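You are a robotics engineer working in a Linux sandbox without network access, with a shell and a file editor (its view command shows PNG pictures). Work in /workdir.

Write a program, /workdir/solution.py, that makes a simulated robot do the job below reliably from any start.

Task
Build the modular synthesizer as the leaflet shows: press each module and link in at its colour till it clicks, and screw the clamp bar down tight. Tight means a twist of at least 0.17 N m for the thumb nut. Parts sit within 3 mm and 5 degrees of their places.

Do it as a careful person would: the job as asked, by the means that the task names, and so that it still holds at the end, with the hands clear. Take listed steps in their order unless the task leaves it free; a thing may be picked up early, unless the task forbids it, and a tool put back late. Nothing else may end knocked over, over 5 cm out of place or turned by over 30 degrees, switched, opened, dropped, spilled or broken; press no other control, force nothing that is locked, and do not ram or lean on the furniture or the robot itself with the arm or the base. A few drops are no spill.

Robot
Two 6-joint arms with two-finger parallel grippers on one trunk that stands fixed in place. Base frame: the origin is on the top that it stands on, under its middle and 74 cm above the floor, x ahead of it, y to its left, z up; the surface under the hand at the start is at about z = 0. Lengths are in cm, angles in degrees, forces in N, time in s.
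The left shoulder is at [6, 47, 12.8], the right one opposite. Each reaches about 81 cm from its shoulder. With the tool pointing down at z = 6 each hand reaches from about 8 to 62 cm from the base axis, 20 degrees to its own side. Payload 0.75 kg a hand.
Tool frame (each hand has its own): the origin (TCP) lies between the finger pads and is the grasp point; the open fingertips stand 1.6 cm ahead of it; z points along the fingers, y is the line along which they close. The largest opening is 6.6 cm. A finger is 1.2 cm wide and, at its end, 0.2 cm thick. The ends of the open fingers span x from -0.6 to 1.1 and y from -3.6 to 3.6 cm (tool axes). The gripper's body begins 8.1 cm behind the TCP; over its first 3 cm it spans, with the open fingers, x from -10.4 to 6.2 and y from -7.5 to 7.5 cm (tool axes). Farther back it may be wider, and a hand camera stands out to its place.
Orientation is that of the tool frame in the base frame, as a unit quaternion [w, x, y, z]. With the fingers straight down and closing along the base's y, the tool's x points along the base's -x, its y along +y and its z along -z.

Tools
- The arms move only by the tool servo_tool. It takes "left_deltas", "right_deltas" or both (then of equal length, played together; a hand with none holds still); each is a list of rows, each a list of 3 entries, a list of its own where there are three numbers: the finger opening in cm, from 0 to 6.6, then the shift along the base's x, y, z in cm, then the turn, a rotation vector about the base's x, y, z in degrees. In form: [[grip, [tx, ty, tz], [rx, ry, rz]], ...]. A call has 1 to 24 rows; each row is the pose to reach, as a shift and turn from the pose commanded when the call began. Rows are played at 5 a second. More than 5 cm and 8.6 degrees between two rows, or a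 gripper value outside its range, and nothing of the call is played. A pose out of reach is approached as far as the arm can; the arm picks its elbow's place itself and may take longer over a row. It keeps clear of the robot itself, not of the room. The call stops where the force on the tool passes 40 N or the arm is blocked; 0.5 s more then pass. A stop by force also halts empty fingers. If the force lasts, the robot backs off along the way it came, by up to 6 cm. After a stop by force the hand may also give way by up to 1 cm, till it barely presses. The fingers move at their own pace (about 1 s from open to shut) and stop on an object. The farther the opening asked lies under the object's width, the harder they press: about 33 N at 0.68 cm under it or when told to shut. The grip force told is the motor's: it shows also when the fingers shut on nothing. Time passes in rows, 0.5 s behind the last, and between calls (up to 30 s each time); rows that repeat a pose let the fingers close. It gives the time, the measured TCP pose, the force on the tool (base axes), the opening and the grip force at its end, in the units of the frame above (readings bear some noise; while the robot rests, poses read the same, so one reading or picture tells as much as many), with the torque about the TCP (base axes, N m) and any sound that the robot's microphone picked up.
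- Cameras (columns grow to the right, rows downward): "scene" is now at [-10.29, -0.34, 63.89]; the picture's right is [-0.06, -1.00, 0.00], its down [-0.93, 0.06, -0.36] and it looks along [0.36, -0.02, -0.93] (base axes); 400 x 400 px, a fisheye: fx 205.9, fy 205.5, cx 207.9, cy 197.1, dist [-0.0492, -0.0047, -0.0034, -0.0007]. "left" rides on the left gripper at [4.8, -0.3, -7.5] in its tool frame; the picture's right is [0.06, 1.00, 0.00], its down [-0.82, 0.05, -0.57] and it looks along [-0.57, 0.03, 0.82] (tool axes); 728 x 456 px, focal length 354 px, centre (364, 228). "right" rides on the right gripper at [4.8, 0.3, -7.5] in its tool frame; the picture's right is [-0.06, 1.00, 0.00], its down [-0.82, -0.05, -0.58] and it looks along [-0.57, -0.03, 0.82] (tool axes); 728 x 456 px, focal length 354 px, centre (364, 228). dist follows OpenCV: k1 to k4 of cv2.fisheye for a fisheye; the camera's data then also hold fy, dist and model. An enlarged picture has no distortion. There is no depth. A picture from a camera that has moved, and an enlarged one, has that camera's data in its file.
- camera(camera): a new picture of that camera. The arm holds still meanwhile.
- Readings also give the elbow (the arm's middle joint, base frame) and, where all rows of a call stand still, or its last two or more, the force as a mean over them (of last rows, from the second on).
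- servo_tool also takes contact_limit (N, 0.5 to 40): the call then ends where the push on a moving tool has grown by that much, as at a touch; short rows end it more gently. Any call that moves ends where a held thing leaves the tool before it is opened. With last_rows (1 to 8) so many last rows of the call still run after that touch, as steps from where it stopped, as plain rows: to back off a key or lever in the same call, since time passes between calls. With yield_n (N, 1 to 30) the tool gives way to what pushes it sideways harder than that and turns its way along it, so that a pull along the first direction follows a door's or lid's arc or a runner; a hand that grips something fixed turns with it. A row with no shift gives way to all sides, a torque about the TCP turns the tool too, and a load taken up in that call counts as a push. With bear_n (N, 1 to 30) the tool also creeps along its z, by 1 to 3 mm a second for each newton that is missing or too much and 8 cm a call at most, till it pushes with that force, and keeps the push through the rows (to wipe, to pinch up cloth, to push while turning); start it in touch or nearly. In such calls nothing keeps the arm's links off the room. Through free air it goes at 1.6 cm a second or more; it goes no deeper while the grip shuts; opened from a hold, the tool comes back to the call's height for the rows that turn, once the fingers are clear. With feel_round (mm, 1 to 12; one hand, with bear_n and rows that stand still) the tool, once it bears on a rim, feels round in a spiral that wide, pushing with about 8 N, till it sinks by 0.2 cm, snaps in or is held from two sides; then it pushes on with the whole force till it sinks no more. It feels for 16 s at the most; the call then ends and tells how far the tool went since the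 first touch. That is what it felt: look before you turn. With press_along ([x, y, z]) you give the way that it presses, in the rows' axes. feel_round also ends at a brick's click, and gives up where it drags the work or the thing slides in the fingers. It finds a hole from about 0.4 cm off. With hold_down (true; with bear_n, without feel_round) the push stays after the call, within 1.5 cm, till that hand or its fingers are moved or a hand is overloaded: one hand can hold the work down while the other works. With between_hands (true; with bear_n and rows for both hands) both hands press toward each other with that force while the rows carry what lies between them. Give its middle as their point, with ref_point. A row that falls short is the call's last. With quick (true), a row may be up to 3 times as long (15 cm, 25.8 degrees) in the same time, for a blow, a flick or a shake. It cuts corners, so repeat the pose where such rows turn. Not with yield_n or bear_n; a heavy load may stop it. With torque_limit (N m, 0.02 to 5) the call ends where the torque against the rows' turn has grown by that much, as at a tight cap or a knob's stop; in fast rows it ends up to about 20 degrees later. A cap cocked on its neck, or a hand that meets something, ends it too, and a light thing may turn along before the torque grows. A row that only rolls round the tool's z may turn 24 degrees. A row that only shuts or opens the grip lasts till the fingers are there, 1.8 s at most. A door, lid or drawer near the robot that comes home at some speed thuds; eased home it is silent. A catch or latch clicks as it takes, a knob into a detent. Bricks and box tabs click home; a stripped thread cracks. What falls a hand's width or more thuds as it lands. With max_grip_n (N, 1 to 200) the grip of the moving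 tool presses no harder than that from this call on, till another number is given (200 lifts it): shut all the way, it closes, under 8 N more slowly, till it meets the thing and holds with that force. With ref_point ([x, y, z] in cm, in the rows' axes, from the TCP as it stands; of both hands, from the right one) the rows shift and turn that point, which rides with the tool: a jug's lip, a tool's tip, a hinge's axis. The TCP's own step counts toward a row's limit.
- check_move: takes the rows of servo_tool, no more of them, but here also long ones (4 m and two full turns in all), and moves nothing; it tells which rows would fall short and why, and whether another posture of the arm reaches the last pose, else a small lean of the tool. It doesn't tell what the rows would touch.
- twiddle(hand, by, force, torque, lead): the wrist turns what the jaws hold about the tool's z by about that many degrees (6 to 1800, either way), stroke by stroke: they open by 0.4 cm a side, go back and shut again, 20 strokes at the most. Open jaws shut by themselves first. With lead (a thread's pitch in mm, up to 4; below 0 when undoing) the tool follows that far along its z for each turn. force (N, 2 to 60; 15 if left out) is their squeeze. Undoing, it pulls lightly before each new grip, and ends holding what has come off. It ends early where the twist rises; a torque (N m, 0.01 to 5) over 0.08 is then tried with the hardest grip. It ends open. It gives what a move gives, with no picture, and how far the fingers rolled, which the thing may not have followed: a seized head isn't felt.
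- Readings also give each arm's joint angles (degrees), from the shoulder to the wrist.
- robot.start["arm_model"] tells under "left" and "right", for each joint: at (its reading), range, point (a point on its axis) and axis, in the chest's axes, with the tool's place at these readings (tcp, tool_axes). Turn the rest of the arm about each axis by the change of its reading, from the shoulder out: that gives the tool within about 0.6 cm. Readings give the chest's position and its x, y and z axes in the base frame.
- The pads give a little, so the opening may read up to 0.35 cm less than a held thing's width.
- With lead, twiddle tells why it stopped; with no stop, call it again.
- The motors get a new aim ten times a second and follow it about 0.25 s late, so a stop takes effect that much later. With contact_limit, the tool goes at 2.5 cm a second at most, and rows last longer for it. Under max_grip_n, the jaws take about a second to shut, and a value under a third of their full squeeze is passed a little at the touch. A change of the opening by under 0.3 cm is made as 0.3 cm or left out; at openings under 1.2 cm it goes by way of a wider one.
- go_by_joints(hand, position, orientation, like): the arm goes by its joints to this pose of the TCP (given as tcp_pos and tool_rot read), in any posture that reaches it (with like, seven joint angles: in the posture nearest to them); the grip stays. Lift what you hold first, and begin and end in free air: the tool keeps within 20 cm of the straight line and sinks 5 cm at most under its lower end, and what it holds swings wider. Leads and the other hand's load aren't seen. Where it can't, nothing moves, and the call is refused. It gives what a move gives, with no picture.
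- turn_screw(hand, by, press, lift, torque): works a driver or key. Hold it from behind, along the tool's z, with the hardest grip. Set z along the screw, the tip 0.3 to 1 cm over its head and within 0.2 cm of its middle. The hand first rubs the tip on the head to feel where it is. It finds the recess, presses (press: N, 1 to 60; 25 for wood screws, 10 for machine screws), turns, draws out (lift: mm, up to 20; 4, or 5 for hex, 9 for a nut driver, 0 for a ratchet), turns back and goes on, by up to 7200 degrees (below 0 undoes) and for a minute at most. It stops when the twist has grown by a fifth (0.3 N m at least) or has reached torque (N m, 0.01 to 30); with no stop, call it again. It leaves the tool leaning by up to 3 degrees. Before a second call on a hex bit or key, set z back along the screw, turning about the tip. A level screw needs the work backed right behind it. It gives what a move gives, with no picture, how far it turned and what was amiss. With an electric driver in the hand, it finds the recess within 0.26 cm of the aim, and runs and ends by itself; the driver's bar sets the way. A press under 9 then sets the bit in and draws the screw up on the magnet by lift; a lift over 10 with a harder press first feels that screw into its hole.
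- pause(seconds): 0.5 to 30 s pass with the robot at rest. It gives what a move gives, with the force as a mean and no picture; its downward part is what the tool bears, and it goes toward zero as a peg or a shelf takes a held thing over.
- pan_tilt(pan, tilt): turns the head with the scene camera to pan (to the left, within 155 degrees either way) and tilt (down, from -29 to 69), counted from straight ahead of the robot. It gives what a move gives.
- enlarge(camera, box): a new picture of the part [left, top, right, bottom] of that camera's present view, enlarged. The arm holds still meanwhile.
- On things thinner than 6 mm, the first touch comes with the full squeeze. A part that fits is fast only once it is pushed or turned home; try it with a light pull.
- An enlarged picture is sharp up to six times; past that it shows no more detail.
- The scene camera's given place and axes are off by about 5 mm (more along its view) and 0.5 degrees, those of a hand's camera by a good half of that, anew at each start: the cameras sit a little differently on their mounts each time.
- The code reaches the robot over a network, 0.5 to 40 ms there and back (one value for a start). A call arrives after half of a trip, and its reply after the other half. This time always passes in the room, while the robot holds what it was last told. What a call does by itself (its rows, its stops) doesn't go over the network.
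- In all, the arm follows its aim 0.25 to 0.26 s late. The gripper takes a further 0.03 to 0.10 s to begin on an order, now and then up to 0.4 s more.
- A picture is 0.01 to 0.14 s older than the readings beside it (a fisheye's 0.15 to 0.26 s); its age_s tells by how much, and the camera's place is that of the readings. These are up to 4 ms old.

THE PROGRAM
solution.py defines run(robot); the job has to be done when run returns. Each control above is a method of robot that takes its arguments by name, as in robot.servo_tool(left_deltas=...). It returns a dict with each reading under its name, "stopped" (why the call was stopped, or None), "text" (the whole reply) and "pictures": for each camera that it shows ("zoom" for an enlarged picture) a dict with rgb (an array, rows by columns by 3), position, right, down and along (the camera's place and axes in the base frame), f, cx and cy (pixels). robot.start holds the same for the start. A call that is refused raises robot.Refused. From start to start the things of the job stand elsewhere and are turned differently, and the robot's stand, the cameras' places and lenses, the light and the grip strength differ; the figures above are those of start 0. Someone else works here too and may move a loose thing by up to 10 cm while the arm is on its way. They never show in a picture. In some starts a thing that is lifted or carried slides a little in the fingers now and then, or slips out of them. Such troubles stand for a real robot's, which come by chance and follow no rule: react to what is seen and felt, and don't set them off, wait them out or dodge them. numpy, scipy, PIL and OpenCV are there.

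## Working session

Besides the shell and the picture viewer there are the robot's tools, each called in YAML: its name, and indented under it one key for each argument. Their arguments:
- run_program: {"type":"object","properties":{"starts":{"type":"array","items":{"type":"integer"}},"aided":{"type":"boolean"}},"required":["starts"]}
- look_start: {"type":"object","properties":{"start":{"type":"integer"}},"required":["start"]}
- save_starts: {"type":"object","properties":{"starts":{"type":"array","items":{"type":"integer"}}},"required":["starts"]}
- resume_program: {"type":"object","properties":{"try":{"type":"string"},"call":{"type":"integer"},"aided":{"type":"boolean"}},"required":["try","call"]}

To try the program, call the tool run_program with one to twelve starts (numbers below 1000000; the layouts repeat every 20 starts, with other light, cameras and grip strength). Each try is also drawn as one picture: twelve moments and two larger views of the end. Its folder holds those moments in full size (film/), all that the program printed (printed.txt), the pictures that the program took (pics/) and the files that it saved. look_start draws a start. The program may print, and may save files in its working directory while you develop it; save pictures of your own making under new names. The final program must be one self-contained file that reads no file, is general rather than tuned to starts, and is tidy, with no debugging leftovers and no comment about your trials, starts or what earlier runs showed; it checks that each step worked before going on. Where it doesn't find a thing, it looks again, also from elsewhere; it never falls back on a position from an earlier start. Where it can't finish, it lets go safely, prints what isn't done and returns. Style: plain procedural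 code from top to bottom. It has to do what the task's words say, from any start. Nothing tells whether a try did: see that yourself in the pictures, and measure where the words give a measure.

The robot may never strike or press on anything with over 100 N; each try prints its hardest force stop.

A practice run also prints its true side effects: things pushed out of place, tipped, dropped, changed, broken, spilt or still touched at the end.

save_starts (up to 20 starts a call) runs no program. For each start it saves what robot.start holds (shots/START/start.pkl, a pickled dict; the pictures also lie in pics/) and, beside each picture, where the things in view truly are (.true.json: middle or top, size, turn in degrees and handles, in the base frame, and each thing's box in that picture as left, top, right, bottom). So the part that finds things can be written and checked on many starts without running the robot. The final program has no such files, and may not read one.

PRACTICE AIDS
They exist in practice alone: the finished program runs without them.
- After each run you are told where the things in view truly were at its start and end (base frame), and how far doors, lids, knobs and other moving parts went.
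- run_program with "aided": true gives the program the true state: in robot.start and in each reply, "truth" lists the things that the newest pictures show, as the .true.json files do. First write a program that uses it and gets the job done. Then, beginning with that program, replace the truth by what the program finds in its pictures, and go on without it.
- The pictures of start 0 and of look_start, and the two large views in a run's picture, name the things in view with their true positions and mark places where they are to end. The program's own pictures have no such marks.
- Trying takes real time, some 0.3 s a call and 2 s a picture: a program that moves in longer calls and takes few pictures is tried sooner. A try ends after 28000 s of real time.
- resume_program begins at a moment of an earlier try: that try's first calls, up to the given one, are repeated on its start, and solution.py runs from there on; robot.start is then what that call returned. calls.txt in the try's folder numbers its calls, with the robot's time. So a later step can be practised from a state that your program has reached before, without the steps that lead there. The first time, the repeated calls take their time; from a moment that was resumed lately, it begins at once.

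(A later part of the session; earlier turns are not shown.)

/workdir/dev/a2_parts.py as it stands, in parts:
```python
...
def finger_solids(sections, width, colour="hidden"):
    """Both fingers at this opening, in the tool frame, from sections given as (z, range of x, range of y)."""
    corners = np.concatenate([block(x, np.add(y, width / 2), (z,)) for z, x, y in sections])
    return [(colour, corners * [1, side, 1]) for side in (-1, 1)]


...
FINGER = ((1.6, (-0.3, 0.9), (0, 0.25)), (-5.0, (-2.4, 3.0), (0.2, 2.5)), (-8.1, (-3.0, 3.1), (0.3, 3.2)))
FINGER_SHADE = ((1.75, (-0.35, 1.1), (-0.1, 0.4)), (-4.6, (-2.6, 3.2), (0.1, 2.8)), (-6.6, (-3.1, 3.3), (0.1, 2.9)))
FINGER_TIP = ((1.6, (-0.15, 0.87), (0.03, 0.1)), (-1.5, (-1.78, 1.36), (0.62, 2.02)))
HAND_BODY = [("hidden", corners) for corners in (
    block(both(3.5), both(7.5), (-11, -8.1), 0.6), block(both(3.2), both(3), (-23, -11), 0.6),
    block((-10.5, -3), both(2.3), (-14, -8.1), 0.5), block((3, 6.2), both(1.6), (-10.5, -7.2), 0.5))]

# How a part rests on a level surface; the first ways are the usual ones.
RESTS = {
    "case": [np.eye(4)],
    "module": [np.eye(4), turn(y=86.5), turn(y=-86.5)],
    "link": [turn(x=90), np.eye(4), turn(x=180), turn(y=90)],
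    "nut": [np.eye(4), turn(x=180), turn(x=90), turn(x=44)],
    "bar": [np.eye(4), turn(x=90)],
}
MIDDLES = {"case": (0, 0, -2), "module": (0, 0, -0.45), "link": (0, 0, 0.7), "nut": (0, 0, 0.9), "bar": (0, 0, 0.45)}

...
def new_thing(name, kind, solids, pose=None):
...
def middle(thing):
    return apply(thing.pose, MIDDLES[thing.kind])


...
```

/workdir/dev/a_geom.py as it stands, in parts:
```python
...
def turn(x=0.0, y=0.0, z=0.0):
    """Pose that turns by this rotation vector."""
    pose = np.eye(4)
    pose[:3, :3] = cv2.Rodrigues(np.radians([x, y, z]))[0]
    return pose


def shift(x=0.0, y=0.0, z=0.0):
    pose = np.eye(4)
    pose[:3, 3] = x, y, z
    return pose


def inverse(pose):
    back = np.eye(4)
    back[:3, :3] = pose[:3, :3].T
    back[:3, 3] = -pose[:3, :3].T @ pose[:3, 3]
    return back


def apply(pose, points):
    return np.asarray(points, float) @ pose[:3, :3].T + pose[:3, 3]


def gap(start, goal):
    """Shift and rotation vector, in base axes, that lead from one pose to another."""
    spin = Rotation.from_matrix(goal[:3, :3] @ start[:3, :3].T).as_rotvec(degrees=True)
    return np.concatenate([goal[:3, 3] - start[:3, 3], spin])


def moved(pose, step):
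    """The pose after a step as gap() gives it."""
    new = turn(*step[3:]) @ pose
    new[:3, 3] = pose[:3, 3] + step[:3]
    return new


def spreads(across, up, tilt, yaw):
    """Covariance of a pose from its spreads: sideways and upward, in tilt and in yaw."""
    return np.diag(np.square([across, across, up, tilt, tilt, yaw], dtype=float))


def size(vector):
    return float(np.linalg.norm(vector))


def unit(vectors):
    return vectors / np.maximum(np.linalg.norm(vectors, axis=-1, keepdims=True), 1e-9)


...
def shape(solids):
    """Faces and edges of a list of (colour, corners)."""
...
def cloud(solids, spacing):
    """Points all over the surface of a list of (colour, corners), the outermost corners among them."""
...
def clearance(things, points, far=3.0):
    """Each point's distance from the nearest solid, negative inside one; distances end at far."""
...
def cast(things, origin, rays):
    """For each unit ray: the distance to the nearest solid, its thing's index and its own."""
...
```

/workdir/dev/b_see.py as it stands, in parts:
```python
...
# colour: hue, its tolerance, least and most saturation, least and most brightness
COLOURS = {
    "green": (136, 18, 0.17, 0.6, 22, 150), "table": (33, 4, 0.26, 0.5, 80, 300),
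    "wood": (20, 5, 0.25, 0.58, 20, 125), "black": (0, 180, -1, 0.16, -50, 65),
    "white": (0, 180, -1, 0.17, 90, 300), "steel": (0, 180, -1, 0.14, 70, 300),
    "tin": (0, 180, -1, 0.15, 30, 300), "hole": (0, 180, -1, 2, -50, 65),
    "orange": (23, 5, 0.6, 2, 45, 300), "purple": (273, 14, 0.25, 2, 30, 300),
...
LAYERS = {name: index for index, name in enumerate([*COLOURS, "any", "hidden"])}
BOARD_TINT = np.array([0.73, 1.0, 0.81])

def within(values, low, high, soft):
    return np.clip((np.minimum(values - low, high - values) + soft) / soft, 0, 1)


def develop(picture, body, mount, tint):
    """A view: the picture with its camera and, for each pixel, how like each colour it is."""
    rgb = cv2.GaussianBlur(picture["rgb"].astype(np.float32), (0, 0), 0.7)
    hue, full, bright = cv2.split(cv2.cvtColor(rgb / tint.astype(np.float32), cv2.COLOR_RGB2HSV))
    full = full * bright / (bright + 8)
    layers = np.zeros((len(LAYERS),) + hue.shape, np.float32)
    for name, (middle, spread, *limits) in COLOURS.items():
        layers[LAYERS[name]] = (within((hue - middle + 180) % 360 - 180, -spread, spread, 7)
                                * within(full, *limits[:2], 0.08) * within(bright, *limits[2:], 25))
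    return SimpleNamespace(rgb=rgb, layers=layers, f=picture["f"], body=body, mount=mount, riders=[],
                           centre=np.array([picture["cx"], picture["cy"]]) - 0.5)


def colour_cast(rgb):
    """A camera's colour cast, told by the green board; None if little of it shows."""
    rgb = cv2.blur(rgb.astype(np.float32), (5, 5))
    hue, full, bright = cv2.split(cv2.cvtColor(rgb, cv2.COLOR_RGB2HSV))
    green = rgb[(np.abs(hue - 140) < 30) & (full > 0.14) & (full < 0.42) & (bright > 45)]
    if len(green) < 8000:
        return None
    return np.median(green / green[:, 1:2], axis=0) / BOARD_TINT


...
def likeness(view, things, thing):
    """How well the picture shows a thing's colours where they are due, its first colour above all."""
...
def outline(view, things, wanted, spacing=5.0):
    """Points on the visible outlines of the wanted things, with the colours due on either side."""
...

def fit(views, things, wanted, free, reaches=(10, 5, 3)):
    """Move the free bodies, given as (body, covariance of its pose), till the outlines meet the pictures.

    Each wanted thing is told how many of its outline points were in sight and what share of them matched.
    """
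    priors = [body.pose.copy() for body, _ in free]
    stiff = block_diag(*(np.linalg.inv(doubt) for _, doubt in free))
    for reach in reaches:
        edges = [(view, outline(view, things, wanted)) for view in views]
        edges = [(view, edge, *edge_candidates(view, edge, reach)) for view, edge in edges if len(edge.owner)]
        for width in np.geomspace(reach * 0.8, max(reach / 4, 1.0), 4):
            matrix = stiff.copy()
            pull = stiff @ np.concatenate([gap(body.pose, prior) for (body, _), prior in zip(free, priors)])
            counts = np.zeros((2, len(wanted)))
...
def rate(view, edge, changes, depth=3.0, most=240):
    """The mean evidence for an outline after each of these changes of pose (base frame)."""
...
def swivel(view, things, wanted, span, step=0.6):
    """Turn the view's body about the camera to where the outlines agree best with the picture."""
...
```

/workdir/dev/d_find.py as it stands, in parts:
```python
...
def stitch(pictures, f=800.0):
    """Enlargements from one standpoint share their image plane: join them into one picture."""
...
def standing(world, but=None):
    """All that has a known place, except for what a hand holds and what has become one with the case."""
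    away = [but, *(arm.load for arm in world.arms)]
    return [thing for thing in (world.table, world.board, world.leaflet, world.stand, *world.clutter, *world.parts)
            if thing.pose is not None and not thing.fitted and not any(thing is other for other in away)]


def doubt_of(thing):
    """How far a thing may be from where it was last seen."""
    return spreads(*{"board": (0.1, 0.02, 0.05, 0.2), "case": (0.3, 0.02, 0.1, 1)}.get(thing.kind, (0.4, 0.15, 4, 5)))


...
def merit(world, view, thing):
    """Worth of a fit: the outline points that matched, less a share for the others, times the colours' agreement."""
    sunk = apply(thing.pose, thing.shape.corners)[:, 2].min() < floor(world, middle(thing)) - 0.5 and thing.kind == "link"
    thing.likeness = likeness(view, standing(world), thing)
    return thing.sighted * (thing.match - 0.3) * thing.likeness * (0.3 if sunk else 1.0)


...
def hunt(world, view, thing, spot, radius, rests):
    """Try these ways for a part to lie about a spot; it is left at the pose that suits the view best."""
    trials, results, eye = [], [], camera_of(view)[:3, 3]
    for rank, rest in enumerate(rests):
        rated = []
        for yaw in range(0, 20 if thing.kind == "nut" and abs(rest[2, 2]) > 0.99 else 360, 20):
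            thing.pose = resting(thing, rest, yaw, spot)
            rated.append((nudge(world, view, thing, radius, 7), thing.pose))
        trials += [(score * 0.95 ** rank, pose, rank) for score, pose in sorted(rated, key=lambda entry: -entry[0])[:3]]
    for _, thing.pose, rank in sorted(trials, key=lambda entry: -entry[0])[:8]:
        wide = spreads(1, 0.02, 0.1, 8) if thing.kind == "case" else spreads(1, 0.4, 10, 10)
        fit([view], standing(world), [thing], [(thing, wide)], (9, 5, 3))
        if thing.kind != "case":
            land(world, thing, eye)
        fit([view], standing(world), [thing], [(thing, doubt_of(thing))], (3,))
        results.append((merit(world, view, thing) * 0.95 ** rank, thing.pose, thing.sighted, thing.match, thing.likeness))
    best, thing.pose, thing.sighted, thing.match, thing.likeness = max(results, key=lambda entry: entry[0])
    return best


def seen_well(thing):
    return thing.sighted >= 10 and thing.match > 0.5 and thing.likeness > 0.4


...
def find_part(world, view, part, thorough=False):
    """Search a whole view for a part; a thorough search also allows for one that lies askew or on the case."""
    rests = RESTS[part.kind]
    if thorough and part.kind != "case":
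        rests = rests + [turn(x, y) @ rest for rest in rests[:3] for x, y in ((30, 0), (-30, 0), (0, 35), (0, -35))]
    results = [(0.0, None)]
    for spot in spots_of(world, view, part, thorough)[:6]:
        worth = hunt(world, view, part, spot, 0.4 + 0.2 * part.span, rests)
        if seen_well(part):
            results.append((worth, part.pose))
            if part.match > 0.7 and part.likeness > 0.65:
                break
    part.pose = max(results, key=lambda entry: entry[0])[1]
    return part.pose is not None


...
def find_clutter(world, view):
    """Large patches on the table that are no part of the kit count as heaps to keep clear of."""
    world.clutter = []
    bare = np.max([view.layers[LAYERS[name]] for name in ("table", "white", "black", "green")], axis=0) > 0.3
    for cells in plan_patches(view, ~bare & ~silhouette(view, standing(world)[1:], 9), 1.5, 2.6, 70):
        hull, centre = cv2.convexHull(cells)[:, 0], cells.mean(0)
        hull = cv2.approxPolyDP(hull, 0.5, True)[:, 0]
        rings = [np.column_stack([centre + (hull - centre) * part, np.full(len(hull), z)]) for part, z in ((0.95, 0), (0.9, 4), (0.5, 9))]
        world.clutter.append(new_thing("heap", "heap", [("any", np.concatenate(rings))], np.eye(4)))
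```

View /workdir/view/a.png

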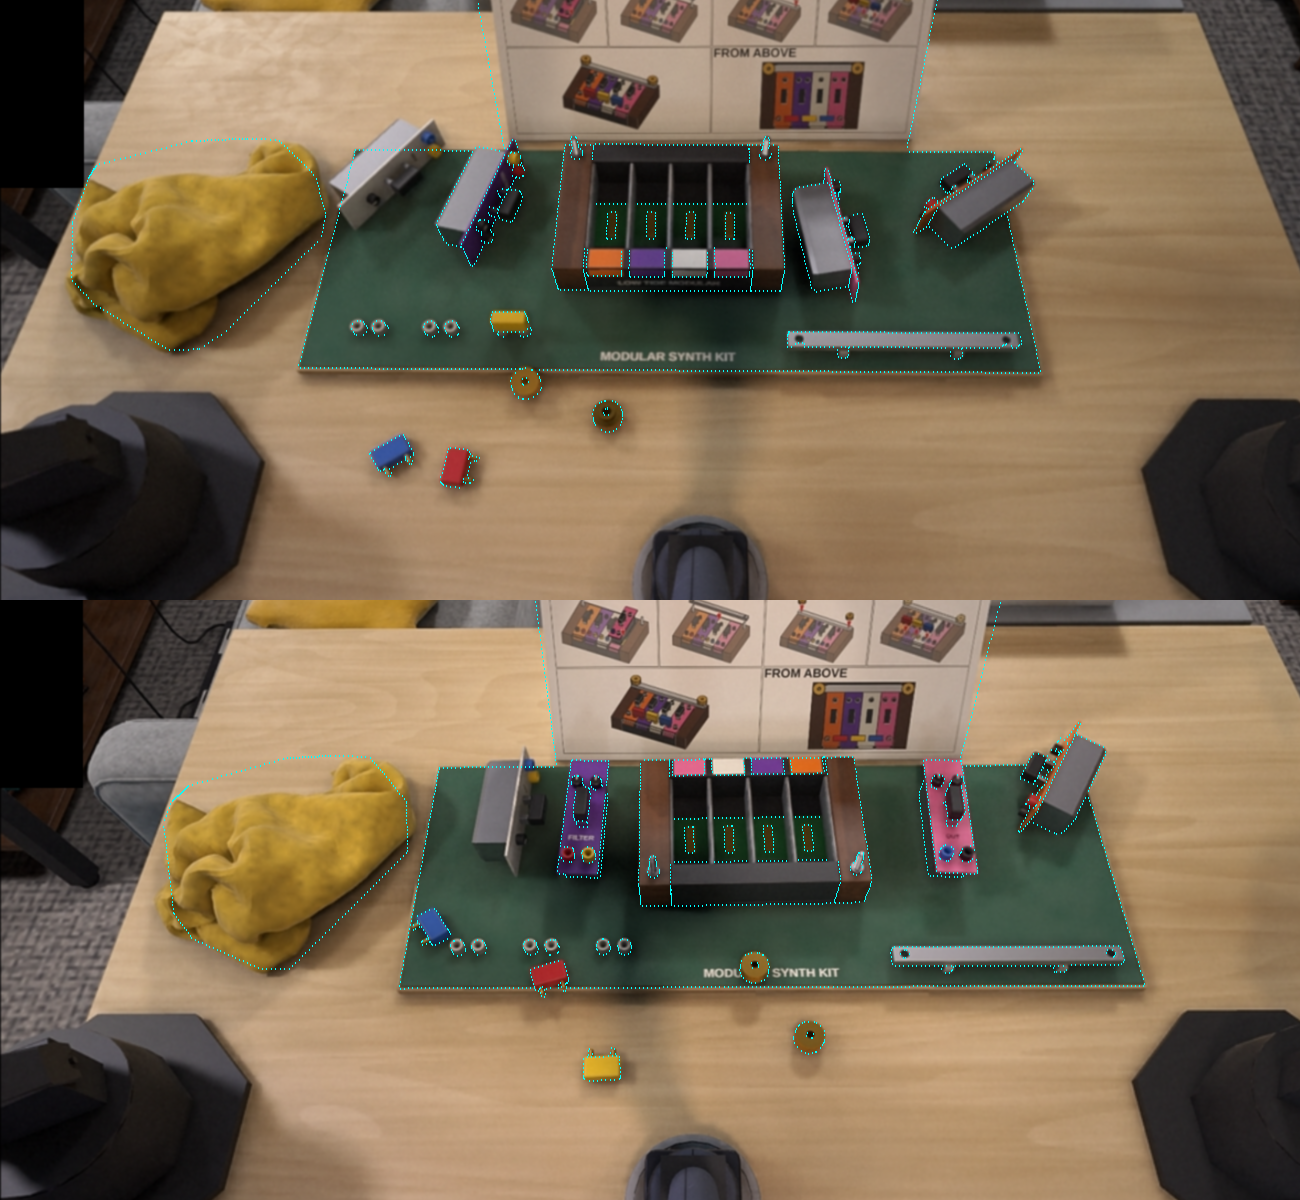

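```bash
cd /workdir; python3 - <<'E'
p='dev/b_see.py'; s=open(p).read()
i=s.index('COLOURS = {'); j=s.index('BOARD_TINT')
s=s[:i]+'''COLOURS = (
    ("green", 136, 18, 0.17, 0.6, 22, 150), ("table", 33, 4, 0.26, 0.5, 80, 300), ("wood", 20, 5, 0.25, 0.58, 20, 125),
    ("black", 0, 180, -1, 0.16, -50, 65), ("hole", 0, 180, -1, 2, -50, 65), ("steel", 0, 180, -1, 0.14, 70, 300),
    ("tin", 0, 180, -1, 0.15, 30, 300), ("white", 0, 180, -1, 0.14, 80, 300), ("white", 50, 45, -1, 0.21, 55, 300),
    ("orange", 23, 5, 0.6, 2, 45, 300), ("purple", 273, 14, 0.25, 2, 30, 300), ("pink", 337, 10, 0.3, 0.62, 50, 300),
    ("red", 358, 7, 0.55, 2, 50, 300), ("yellow", 45, 5, 0.6, 2, 85, 300), ("blue", 222, 12, 0.4, 2, 40, 300),
    ("brass", 39, 7, 0.56, 2, 40, 300),
)
LAYERS = {name: index for index, name in enumerate([*dict.fromkeys(row[0] for row in COLOURS), "any", "hidden"])}
'''+s[j:]
s=s.replace('''    for name, (middle, spread, *limits) in COLOURS.items():
        layers[LAYERS[name]] = (within((hue - middle + 180) % 360 - 180, -spread, spread, 7)
                                * within(full, *limits[:2], 0.08) * within(bright, *limits[2:], 25))''','''    for name, tone, spread, *limits in COLOURS:
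        like = (within((hue - tone + 180) % 360 - 180, -spread, spread, 7)
                * within(full, *limits[:2], 0.08) * within(bright, *limits[2:], 25))
        layers[LAYERS[name]] = np.maximum(layers[LAYERS[name]], like)''')
s=s.replace("def fit(views, things, wanted, free, reaches=(10, 5, 3)):","def fit(views, things, wanted, free, reaches=(10, 5, 3), priors=None):")
s=s.replace("    priors = [body.pose.copy() for body, _ in free]","    priors = priors or [body.pose for body, _ in free]")
open(p,'w').write(s)
p='dev/d_find.py'; s=open(p).read()
s=s.replace("merit(world, view, thing) * 0.95 ** rank","merit(world, view, thing) * (1.0 if rank < USUAL[thing.kind] else 0.8)")
s=s.replace("(score * 0.95 ** rank, pose, rank)","(score, pose, rank)")
s=s.replace("((0.95, 0), (0.9, 4), (0.5, 9))","((1, 0), (0.92, 4), (0.5, 9))")
open(p,'w').write(s)
p='dev/a2_parts.py'; s=open(p).read()
s=s.replace("# How a part rests on a level surface; the first ways are the usual ones.","# How a part rests on a level surface, and how many of these ways, from the first on, are usual.")
s=s.replace('MIDDLES = {"case"','USUAL = {"case": 1, "module": 3, "link": 2, "nut": 1, "bar": 1}\nMIDDLES = {"case"')
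open(p,'w').write(s)
E
cat > dev/c_kin.py <<'E'

# ---------------------------------------------------------------- the arms' kinematics

DOWN = turn(y=180)
ELBOW, FOREARM, WRIST = (5.955, 0.0, 30.0), 30.0, 19.98
AXES = (2, 1, 1, 2, 1, 2)
LOW = np.array([-170.0, -100.0, 20.0, -168.0, 10.0, -172.0])
HIGH = np.array([170.0, 68.0, 174.0, 168.0, 124.0, 172.0])


def links(arm, joints):
    """Poses of the six joints, each turning about its z or y, and last of the tool."""
    steps = (shift(*arm.shoulder) @ turn(z=joints[0]), turn(y=joints[1]), shift(*ELBOW) @ turn(y=joints[2]),
             shift(z=FOREARM) @ turn(z=joints[3]), turn(y=joints[4]), turn(z=joints[5]), shift(z=WRIST))
    return list(itertools.accumulate(steps, np.matmul))


def forward(arm, joints):
    return links(arm, joints)[-1]


def jacobian(arm, joints):
    """How the tool shifts and turns for a degree of each joint."""
    *frames, tool = links(arm, joints)
    return np.column_stack([np.append(np.radians(np.cross(frame[:3, axis], tool[:3, 3] - frame[:3, 3])), frame[:3, axis])
                            for frame, axis in zip(frames, AXES)])


def solve(arm, poses):
    """Joint angles for one or many tool poses, with the elbow up; out of reach the elbow's lies under its limit."""
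    x, y, z = np.moveaxis(poses[..., :3, 3] - WRIST * poses[..., :3, 2] - arm.shoulder, -1, 0)
    upper, bend = size(ELBOW), np.arctan2(ELBOW[0], ELBOW[2])
    fold = np.arccos(np.clip((x * x + y * y + z * z - upper ** 2 - FOREARM ** 2) / (2 * upper * FOREARM), -1, 1))
    lift = np.arctan2(np.hypot(x, y), z) - np.arctan2(FOREARM * np.sin(fold), upper + FOREARM * np.cos(fold))
    waist, pitch = np.arctan2(y, x), lift + fold
    side = np.stack([-np.sin(waist), np.cos(waist), 0 * waist], -1)
    along = np.stack([np.cos(waist) * np.sin(pitch), np.sin(waist) * np.sin(pitch), np.cos(pitch)], -1)
    rest = np.stack([np.cross(side, along), side, along], -2) @ poses[..., :3, :3]
    return np.degrees(np.stack([waist, lift - bend, fold + bend, np.arctan2(rest[..., 1, 2], rest[..., 0, 2]),
                                np.arccos(np.clip(rest[..., 2, 2], -1, 1)), np.arctan2(rest[..., 2, 1], -rest[..., 2, 0])], -1))


def pose_at(arm, joints):
    """Where the tool truly is at these readings; the arm's errors are six joint offsets and a shift."""
    return shift(*arm.errors[6:]) @ forward(arm, joints + arm.errors[:6])


def joints_for(arm, poses):
    return solve(arm, shift(*-arm.errors[6:]) @ poses) - arm.errors[:6]


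def strain(joints, spare=0.0):
    """A cost that rises toward the joints' limits and is endless where less than spare is left."""
    left = np.minimum(joints - LOW, HIGH - joints).min(-1)
    return np.where(left < spare, np.inf, (np.maximum(25 - left, 0) / 25) ** 2)
E
cat > dev/e_move.py <<'E'

# ---------------------------------------------------------------- moving

OPEN = 6.6
# By how many degrees each joint trails its command, because of its friction.
FRICTION = np.array([0.24, 0.7, 0.28, 0.2, 0.24, 0.27])
BODY_SKIN = cloud(HAND_BODY, 1.6)
FINGER_SKIN = np.concatenate([points[(points[:, 2] > -1.5) == near] for near, spacing in ((True, 0.4), (False, 1.1))
                              for points in [cloud(finger_solids(FINGER, 0.02), spacing)]])


class Mishap(Exception):
    """A step that didn't work out and has to be begun anew."""


def take(world, reply):
    """Note the readings of a reply."""
    for arm in world.arms:
        if f"{arm.name}_tcp_pos" in reply:
            read = shift(*reply[f"{arm.name}_tcp_pos"])
            read[:3, :3] = Rotation.from_quat(np.roll(reply[f"{arm.name}_tool_rot"], -1)).as_matrix()
            arm.joints, arm.width = solve(arm, read), reply[f"{arm.name}_width"]
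            arm.force = np.array(reply.get(f"{arm.name}_mean force") or reply[f"{arm.name}_contact_force"])
            arm.pose = pose_at(arm, arm.joints)
            if arm.load:
                arm.load.pose = arm.pose @ arm.carried
    world.clicks += "click" in reply.get("text", "")
    return reply


def play(world, arm, path, touching=False, **options):
    """Lead the joints through these angles, each ahead by its friction; tells why the arm was stopped, if it was."""
    for first in range(0, len(path), 24):
        rows, last = [], arm.aim - arm.lead
        for joints in path[first:first + 24]:
            moving = np.abs(joints - last) > 0.06
            arm.lead = np.where(moving, np.sign(joints - last) * FRICTION, arm.lead)
            last = np.where(moving, joints, last)
            step = gap(forward(arm, arm.aim), forward(arm, joints + arm.lead))
            rows.append([float(arm.grip), step[:3].tolist(), step[3:].tolist()])
        reply = take(world, world.robot.servo_tool(**{f"{arm.name}_deltas": rows}, **options))
        if reply["stopped"]:
            arm.aim, arm.lead = arm.joints, np.zeros(6)
            return reply["stopped"]
        ended = touching or first + 24 < len(path)
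        arm.aim = (joints if ended else arm.joints) + arm.lead
    return None


def divide(arm, corners, stride):
    """Steps from one set of joint angles to the next, over which the tool goes about a stride and turns little."""
    path = []
    for start, end in zip(corners, corners[1:]):
        poses = [forward(arm, start + (end - start) * share) for share in np.linspace(0, 1, 9)]
        steps = np.array([gap(*pair) for pair in zip(poses, poses[1:])])
        count = 8 * max(np.linalg.norm(steps[:, :3], axis=1).max() / stride, np.linalg.norm(steps[:, 3:], axis=1).max() / 6)
        path += list(np.linspace(start, end, int(count) + 2)[1:])
    return path


def straight(world, arm, goal, stride=1.2, **options):
    """Move the tool along a line."""
    start = pose_at(arm, arm.aim - arm.lead)
    step = gap(start, goal)
    count = int(max(size(step[:3]) / stride, size(step[3:]) / 5)) + 1
    path = [joints_for(arm, moved(start, step * (k + 1) / count)) for k in range(count)]
    if not np.isfinite(strain(np.array(path), -3)).all():
        raise Mishap(f"the {arm.name} hand can't reach that far")
    return play(world, arm, path + path[-1:], **options)


def off_by(arm, goal):
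    """How far the fingertips are from a goal, where a degree counts like 0.7 mm."""
    step = gap(arm.pose, goal)
    return max(size(step[:3]), 0.07 * size(step[3:]))


def settle(world, arm, goal, within_cm=0.08):
    """Move along a line through free air and correct till the readings agree."""
    for _ in range(7):
        if off_by(arm, goal) < within_cm:
            return
        if straight(world, arm, goal):
            raise Mishap(f"the {arm.name} hand was stopped")
    if off_by(arm, goal) > 0.5:
        raise Mishap(f"the {arm.name} hand didn't get there")


def fingers(world, arm, opening, touching=False):
    arm.grip = float(np.clip(opening, 0, OPEN))
    play(world, arm, [arm.aim - arm.lead] * 3, touching)


def hand_skin(width):
    """Points on the hand at this opening, and the distance that each should keep."""
    points = np.concatenate([FINGER_SKIN + np.sign(FINGER_SKIN) * (0, width / 2, 0), BODY_SKIN])
    return points, 0.08 + 0.06 * np.linalg.norm(np.maximum(np.abs(points - (0, 0, 1.6)) - (1, width / 2 + 0.5, 1), 0), axis=1)


def room(things, arm, pose, skin):
    """By how much the hand and the forearm keep more than their distance from these things."""
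    frames = links(arm, solve(arm, pose))
    points = np.concatenate([apply(pose, skin[0]), np.linspace(frames[2][:3, 3], frames[4][:3, 3], 8)])
    return (clearance(things, points, 6.0) - np.append(skin[1], [5.0] * 8)).min()


def travel(world, arm, goal):
    """Take the hand, with what it holds, to a pose by a way that keeps clear of everything."""
    things, start, end = standing(world), arm.aim - arm.lead, joints_for(arm, goal)
    if not np.isfinite(strain(end, -3)):
        raise Mishap(f"the {arm.name} hand can't reach that far")
    skin = hand_skin(max(arm.width, arm.grip))
    if arm.load:
        skin = np.concatenate([skin[0], apply(arm.carried, arm.load.skin)]), np.append(skin[1], [0.2] * len(arm.load.skin))
    ends = [room(things, arm, pose_at(arm, joints), skin) for joints in (start, end)]
    best = (-np.inf, None)
    for up, tuck in ((0, 0), (8, 0), (16, 6), (14, 22), (28, 14), (36, 36), (52, 50)):
        lift = np.array([0, -up, tuck, 0, 0, 0])
        corners = [start, np.clip(start + lift, LOW, HIGH), np.clip(end + lift, LOW, HIGH), end] if up else [start, end]
        path = divide(arm, corners, 3.0)
        due = np.minimum(np.minimum(ends[0] + 0.4 * np.arange(len(path)), ends[1] + 0.4 * np.arange(len(path))[::-1]), 1.5)
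        rooms = np.array([room(things, arm, pose_at(arm, joints), skin) for joints in path])
        best = max(best, ((rooms - due).min(), path, rooms.min()), key=lambda entry: entry[0])
        if best[0] > -0.1:
            break
    if best[2] < min(*ends, 0) - 0.3:
        raise Mishap(f"no clear way for the {arm.name} hand")
    if play(world, arm, best[1] + best[1][-1:]):
        raise Mishap(f"the {arm.name} hand was stopped on its way")


def park(world, arm, x=24):
    """Take a hand aside, out of the other's way and out of the head camera's view."""
    goal = shift(x, 1.22 * arm.shoulder[1], 30) @ DOWN
    if off_by(arm, goal) > 3:
        travel(world, arm, goal)


def call_up(world, arm):
    """Only one hand works at a time."""
    for other in world.arms:
        if other is not arm:
            park(world, other)
E
cat > dev/f_look.py <<'E'

# ---------------------------------------------------------------- looking

# Spreads of an arm's errors: at the start, and by how much they change over a long move.
ERRORS_AT_START = np.array([1.2, 0.5, 0.6, 3.0, 1.3, 2.0, 0.7, 0.7, 0.3])
ERRORS_DRIFT = np.array([0.15, 0.15, 0.15, 0.4, 0.35, 0.3, 0.12, 0.12, 0.08])


def camera_pose(picture):
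    pose = shift(*picture["position"])
    pose[:3, :3] = Rotation.from_matrix(np.column_stack([picture[axis] for axis in ("right", "down", "along")])).as_matrix()
    return pose


def enlarge_scene(world, point, half):
    """An enlargement of the head camera's picture about a point."""
    lens = world.head.lens
    x, y, z = apply(inverse(world.head.pose), point)
    slant = np.arctan2(np.hypot(x, y), z)
    slant *= 1 + sum(k * slant ** (2 * n + 2) for n, k in enumerate(lens["dist"]))
    spot = unit(np.array([x, y])) * slant * (lens["f"], lens["fy"]) + (lens["cx"], lens["cy"])
    spot = np.clip(spot, half, np.array(lens["rgb"].shape[1::-1]) - half)
    return world.robot.enlarge(camera="scene", box=[*(spot - half).tolist(), *(spot + half).tolist()])["pictures"]["zoom"]


def aim_head(world, pan, tilt):
    take(world, world.robot.pan_tilt(pan=pan, tilt=tilt))
    take(world, world.robot.pause(seconds=0.5))
    world.head.lens = world.robot.camera(camera="scene")["pictures"]["scene"]
    world.head.pose = camera_pose(world.head.lens)


def survey(world, aside=24):
    """A view of the whole table from the head, with the hands out of the way."""
    for arm in world.arms:
        park(world, arm, aside)
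    picture = stitch([enlarge_scene(world, (x, y, 0), 54) for x in (37, 13) for y in (31, -1, -33)])
    world.head.tint = colour_cast(picture["rgb"], world.head.tint)
    return develop(picture, world.head, np.eye(4), world.head.tint)


def hand_view(world, arm):
    picture = take(world, world.robot.camera(camera=arm.name))["pictures"][arm.name]
    arm.tint = colour_cast(picture["rgb"], arm.tint)
    view = develop(picture, arm, arm.mount, arm.tint)
    view.riders = [(shape(finger_solids(FINGER_SHADE, arm.width)), np.eye(4))]
    return view


def find_mount(world, arm):
    """The open fingertips show where the camera truly sits on the hand."""
    roots = finger_solids(((-1.0, (-2, 2), (0.3, 2.2)), (-3.0, (-3, 2), (0.3, 3))), arm.width)
    tips = new_thing("fingers", "fingers", finger_solids(FINGER_TIP, arm.width, "black") + roots, np.eye(4))
    view, camera = hand_view(world, arm), SimpleNamespace(pose=arm.mount)
    view.body, view.mount, view.riders = camera, np.eye(4), []
    changes = np.array([shift(*step) for step in itertools.product(np.arange(-1, 1.01, 0.12), repeat=3)])
    camera.pose = inverse(changes[rate(view, outline(view, [], [tips]), changes).argmax()]) @ camera.pose
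    fit([view], [], [tips], [(camera, spreads(0.3, 0.3, 0.3, 0.3))], (8, 4, 3), [arm.mount])
    if tips.match > 0.7:
        arm.mount = camera.pose
    return tips.match > 0.7


def in_view(world, view):
    things = [thing for thing in standing(world) if thing.kind in MIDDLES or thing is world.board]
    for thing in things:
        thing.sighted, thing.match = len(outline(view, standing(world), [thing]).owner), 0.0
    return [thing for thing in things if thing.sighted >= 12]


def register(world, arm, view, sure_of=None):
    """Fit the hand and the things in its view to each other, and learn the arm's errors from that."""
    way = np.abs(arm.joints - arm.looked_at).max()
    arm.doubt, arm.looked_at = arm.doubt + np.diag(ERRORS_DRIFT ** 2) * np.clip(way / 30, 0.15, 1), arm.joints
    effect = np.column_stack([jacobian(arm, arm.joints), np.eye(6)[:, :3]])
    doubt, expected, wanted = effect @ arm.doubt @ effect.T, arm.pose, in_view(world, view)
    if not wanted:
        return False
    before = [thing.pose for thing in wanted]
    swivel(view, standing(world), wanted, np.clip(2.5 * np.sqrt(np.trace(doubt[3:, 3:])), 1.8, 9))
    left = fit([view], standing(world), wanted, [(arm, doubt)] + [(thing, doubt_of(thing)) for thing in wanted],
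               (12, 7, 4, 3), [expected] + before)[:6, :6]
    for thing, pose in zip(wanted, before):
        if thing.match < 0.35:
            thing.pose = pose
    good = sum(thing.sighted * thing.match for thing in wanted) > 0.35 * sum(thing.sighted for thing in wanted)
    if good:
        gain, seen = arm.doubt @ effect.T @ np.linalg.inv(doubt), arm.pose
        for _ in range(2):
            arm.errors = arm.errors + gain @ gap(pose_at(arm, arm.joints), seen)
        arm.doubt = arm.doubt - gain @ (doubt - left) @ gain.T
    arm.pose = pose_at(arm, arm.joints)
    return good


def look(world, arm):
    """Take a picture with a hand's camera and bring up to date how it holds its load, where it is and what it sees."""
    view, load = hand_view(world, arm), arm.load
    if load:
        axes = block_diag(arm.pose[:3, :3], arm.pose[:3, :3])
        doubt = axes @ np.diag(np.square([0.25, 0.1, 0.25, 2, 6, 2])) @ axes.T
        fit([view], standing(world), [load], [(load, doubt)], (14, 8, 4, 3))
        load.likeness = likeness(view, standing(world), load)
        arm.carried = inverse(arm.pose) @ load.pose
        view.riders.append((load.shape, arm.carried))
    view.good = register(world, arm, view)
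    if load:
        load.pose = arm.pose @ arm.carried
    return view


def viewpoints(world, arm, point, distance):
    """Poses from which a hand's camera has a point in plain view, the easiest first."""
    sight = turn(y=-19)[:3, 2]
    poses = np.array([shift(*point) @ turn(z=yaw) @ turn(y=lean) @ DOWN @ shift(*-(arm.mount[:3, 3] + sight * distance))
                      for yaw in range(0, 360, 30) for lean in (-24, -10, 5, 20, 40)])
    joints, eyes = joints_for(arm, poses), (poses @ arm.mount)[:, :3, 3]
    slants = np.degrees(np.arccos(unit(eyes - point)[:, 2]))
    costs = strain(joints, 5) + ((slants - 28) / 15) ** 2 + np.abs(joints - arm.joints).max(1) / 200
    things, skin = standing(world), hand_skin(OPEN)
    big = [thing for thing in things if thing.kind not in MIDDLES or size(middle(thing) - point) > 2]
    for index in np.argsort(costs)[:np.isfinite(costs).sum()]:
        if (cast(big, eyes[index], unit(point - eyes[index])[None])[0][0] > distance - 2
                and room(things, arm, poses[index], skin) > 0.8):
            yield poses[index]


def look_at(world, point, distance, skip=0, arms=None):
    """Look at a point with the nearer hand that can; skip passes over the easiest viewpoints."""
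    for arm in arms or sorted(world.arms, key=lambda arm: size(arm.shoulder - point)):
        poses = list(itertools.islice(viewpoints(world, arm, point, distance), skip + 1))
        if poses:
            call_up(world, arm)
            if arm.grip < OPEN:
                fingers(world, arm, OPEN)
            travel(world, arm, poses[-1])
            return look(world, arm)
    raise Mishap("neither hand can get a view")


def inspect(world, part):
    """Take a close look at a loose part and settle how it lies; False if it isn't about where it was."""
    spot = middle(part)
    for attempt in range(2):
        view = look_at(world, spot, 13 + 0.7 * part.span, 4 * attempt)
        known = (merit(world, view, part), part.pose, part.sighted, part.match, part.likeness)
        if part.kind in ("link", "nut") or not seen_well(part):
            under = np.append(middle(part)[:2], apply(part.pose, part.shape.corners)[:, 2].min())
            if hunt(world, view, part, under, 0.8, askew(part)) < 1.05 * known[0]:
                _, part.pose, part.sighted, part.match, part.likeness = known
        if seen_well(part):
            return True
        part.pose = known[1]
    return False


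def locate(world, part):
    """Find a loose part: where it was last seen, else anywhere on the table."""
    if part.pose is not None and inspect(world, part):
        return
    for aside, thorough in ((24, False), (24, True), (4, True)):
        part.pose, view = None, survey(world, aside)
        for other in world.parts:
            if other is not part and other.pose is not None and not other.fitted:
                fit([view], standing(world), [other], [(other, doubt_of(other))])
                if other.match < 0.4 and other is not world.case:
                    find_part(world, view, other)
        if find_part(world, view, part, thorough) and inspect(world, part):
            return
    part.pose = None
    raise Mishap("it can't be found")
E
python3 - <<'E'
p='/workdir/dev/b_see.py'; s=open(p).read()
s=s.replace('''def colour_cast(rgb):
    """A camera's colour cast, told by the green board; None if little of it shows."""''','''def colour_cast(rgb, known):
    """A camera's colour cast, told by the green board as far as it shows."""''')
s=s.replace('''    if len(green) < 8000:
        return None
    return np.median(green / green[:, 1:2], axis=0) / BOARD_TINT''','''    if len(green) < 15000:
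        return known
    tint = np.median(green / green[:, 1:2], axis=0) / BOARD_TINT
    return tint if (known == 1).all() else 0.8 * known + 0.2 * tint''')
open(p,'w').write(s)
p='/workdir/dev/d_find.py'; s=open(p).read()
s=s.replace('''    rests = RESTS[part.kind]
    if thorough and part.kind != "case":
        rests = rests + [turn(x, y) @ rest for rest in rests[:3] for x, y in ((30, 0), (-30, 0), (0, 35), (0, -35))]
    results = [(0.0, None)]''','''    rests, results = askew(part) if thorough else RESTS[part.kind], [(0.0, None)]''')
s=s.replace('''def seen_well''','''def askew(part):
    """The ways for a part to rest, and to lean on something."""
    tilts = {"case": (), "nut": ((22, 0),), "bar": ((0, 12),)}.get(part.kind, ((28, 0), (-28, 0), (0, 25), (0, -25)))
    rests = RESTS[part.kind]
    return rests + [turn(*tilt) @ rest for rest in rests[:{"module": 3, "nut": 2}.get(part.kind, 1)] for tilt in tilts]


def seen_well''')
open(p,'w').write(s)
E
sed -i 's/colour_cast(p\[.rgb.\])/colour_cast(p["rgb"],np.ones(3))/' /tmp/t.py
(python3 /tmp/t.py 0 6 & python3 /tmp/t.py 12 19; wait) | cut -c1-330
python3 - <<'E'
import pickle
for s in range(20):
    d=pickle.load(open(f'/workdir/shots/{s}/start.pkl','rb')); print(d['left_tcp_pos'],d['right_tcp_pos'],end=' | ')
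print(d['arm_model']['left'])
E
```

```text
12 True [ 0.   -0.11] m0.72 leaf [-0.05  0.09] | case:0.2/-1.2 t0 m0.78 l0.83 | bar:0.1/0.1 t3 m0.90 l0.97 | orange:0.2/-0.0 t0 m0.68 l0.81 | purple:0.1/-0.0 t0 m0.73 l0.87 | pink:0.2/-0.0 t1 m0.67 l0.87 | white:0.1/0.1 t-0 m0.52 l0.93 | blue:0.1/0.0 t-0 m0.88 l0.94 | yellow:0.2/0.2 t7 m1.00 l0.98 | red:0.1/0.1 t-5 m0.97 l0.91 |
19 True [ 0.67 -0.28] m0.74 leaf [-0.36 -0.25] | case:0.2/-1.2 t0 m0.72 l0.92 | bar:0.2/0.1 t2 m0.95 l0.92 | orange:0.2/-0.1 t0 m0.73 l0.86 | purple:0.1/0.0 t-1 m0.55 l0.84 | pink:0.1/0.0 t0 m0.69 l0.89 | white:0.2/-0.0 t0 m0.61 l0.88 | blue:0.3/0.0 t3 m0.70 l0.95 | yellow:0.2/0.2 t1 m0.96 l0.96 | red:0.2/0.1 t-2 m0.66 l0.81 | n
0 True [ 0.72 -0.66] m0.68 leaf [-0.7  -0.69] | case:0.1/-1.2 t0 m0.76 l0.83 | bar:0.3/0.2 t2 m0.88 l0.91 | orange:0.3/-0.0 t0 m0.54 l0.62 | purple:0.3/0.0 t4 m0.59 l0.80 | pink:0.1/0.0 t-1 m0.58 l0.94 | white:0.4/0.0 t-2 m0.54 l0.93 | blue:0.5/0.1 t0 m0.73 l0.76 | yellow:0.3/0.2 t2 m0.95 l0.95 | red:0.5/0.0 t-2 m0.86 l0.85 | nu
6 True [0.7  0.71] m0.78 leaf [-0.05  0.07] | case:0.1/-1.2 t0 m0.82 l0.90 | bar:0.1/0.2 t3 m0.97 l0.92 | orange:0.1/0.1 t-0 m0.68 l0.86 | purple:0.1/-0.1 t1 m0.69 l0.81 | pink:0.2/-0.0 t0 m0.59 l0.85 | white:25.3/5.0 t-3 m0.57 l0.69 | blue:0.2/-0.0 t-0 m0.94 l0.85 | yellow:0.1/0.1 t-1 m0.72 l0.98 | red:0.2/0.0 t1 m0.92 l0.91 | 
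[29.07, 34.82, 28.62] [28.67, -1.83, 23.34] | [31.12, 28.02, 30.59] [34.94, -4.41, 23.67] | [31.31, 34.95, 28.48] [39.48, -47.01, 20.2] | [33.12, 12.35, 27.51] [31.54, -15.95, 28.3] | [30.15, 18.54, 26.02] [33.87, -9.5, 23.49] | [33.03, 12.52, 23.51] [34.97, -22.88, 23.65] | [32.85, 30.21, 23.7] [34.37, -7.36, 23.37] | [29.95, 18.89, 26.51] [34.52, -6.65, 23.43] | [32.06, 14.8, 23.57] [31.71, -15.34, 23.58] | [33.38, 11.33, 23.46] [32.24, -14.24, 23.54] | [30.59, 17.79, 26.28] [28.54, -3.91, 26.98] | [30.63, 33.42, 32.13] [28.69, -0.46, 23.45] | [32.72, 13.35, 28.01] [33.27, -11.42, 23.58] | [39.54, 36.4, 27.87] [28.67, -1.56, 23.6] | [42.48, 34.13, 23.57] [34.75, -5.09, 23.36] | [31.7, 27.36, 29.59] [28.63, -1.88, 23.39] | [33.3, 11.84, 26.92] [31.68, -15.43, 23.59] | [34.05, 9.09, 23.46] [30.83, -17.12, 23.6] | [38.93, 32.6, 23.67] [28.74, -1.59, 23.36] | [43.17, 40.0, 23.7] [34.71, -5.92, 23.45] | {'at': [10.65, 4.51, 0.0, 82.79, 0.07, 93.97, 10.59], 'range': [[-175.0, 175.0], [-104.0, 70.0], [0.0, 0.0], [2.0, 178.0], [-175.0, 175.0], [-105.0, 126.0], [-175.0, 175.0]], 'point': [[6.0, 47.0, -4.8], [6.0, 47.0, 0.0], [6.0, 47.0, 0.0], [14.15, 45.47, 29.44], [33.79, 41.78, 30.38], [43.61, 39.93, 30.85], [43.38, 39.96, 20.38]], 'axis': [[0.0, 0.0, -1.0], [0.1848, 0.9828, 0.0], [0.0, 0.0, 0.0], [0.1848, 0.9828, 0.0], [-0.9817, 0.1846, -0.0471], [0.1848, 0.9828, -0.0013], [0.022, -0.0028, 0.9998]], 'slides': [False, False, False, False, False, False, False], 'tcp': [43.17, 39.99, 10.88], 'tool_axes': [[-0.9998, 0.0002, 0.0212], [0.0003, 1.0, 0.0028], [-0.0212, 0.0028, -0.9998]]}
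```

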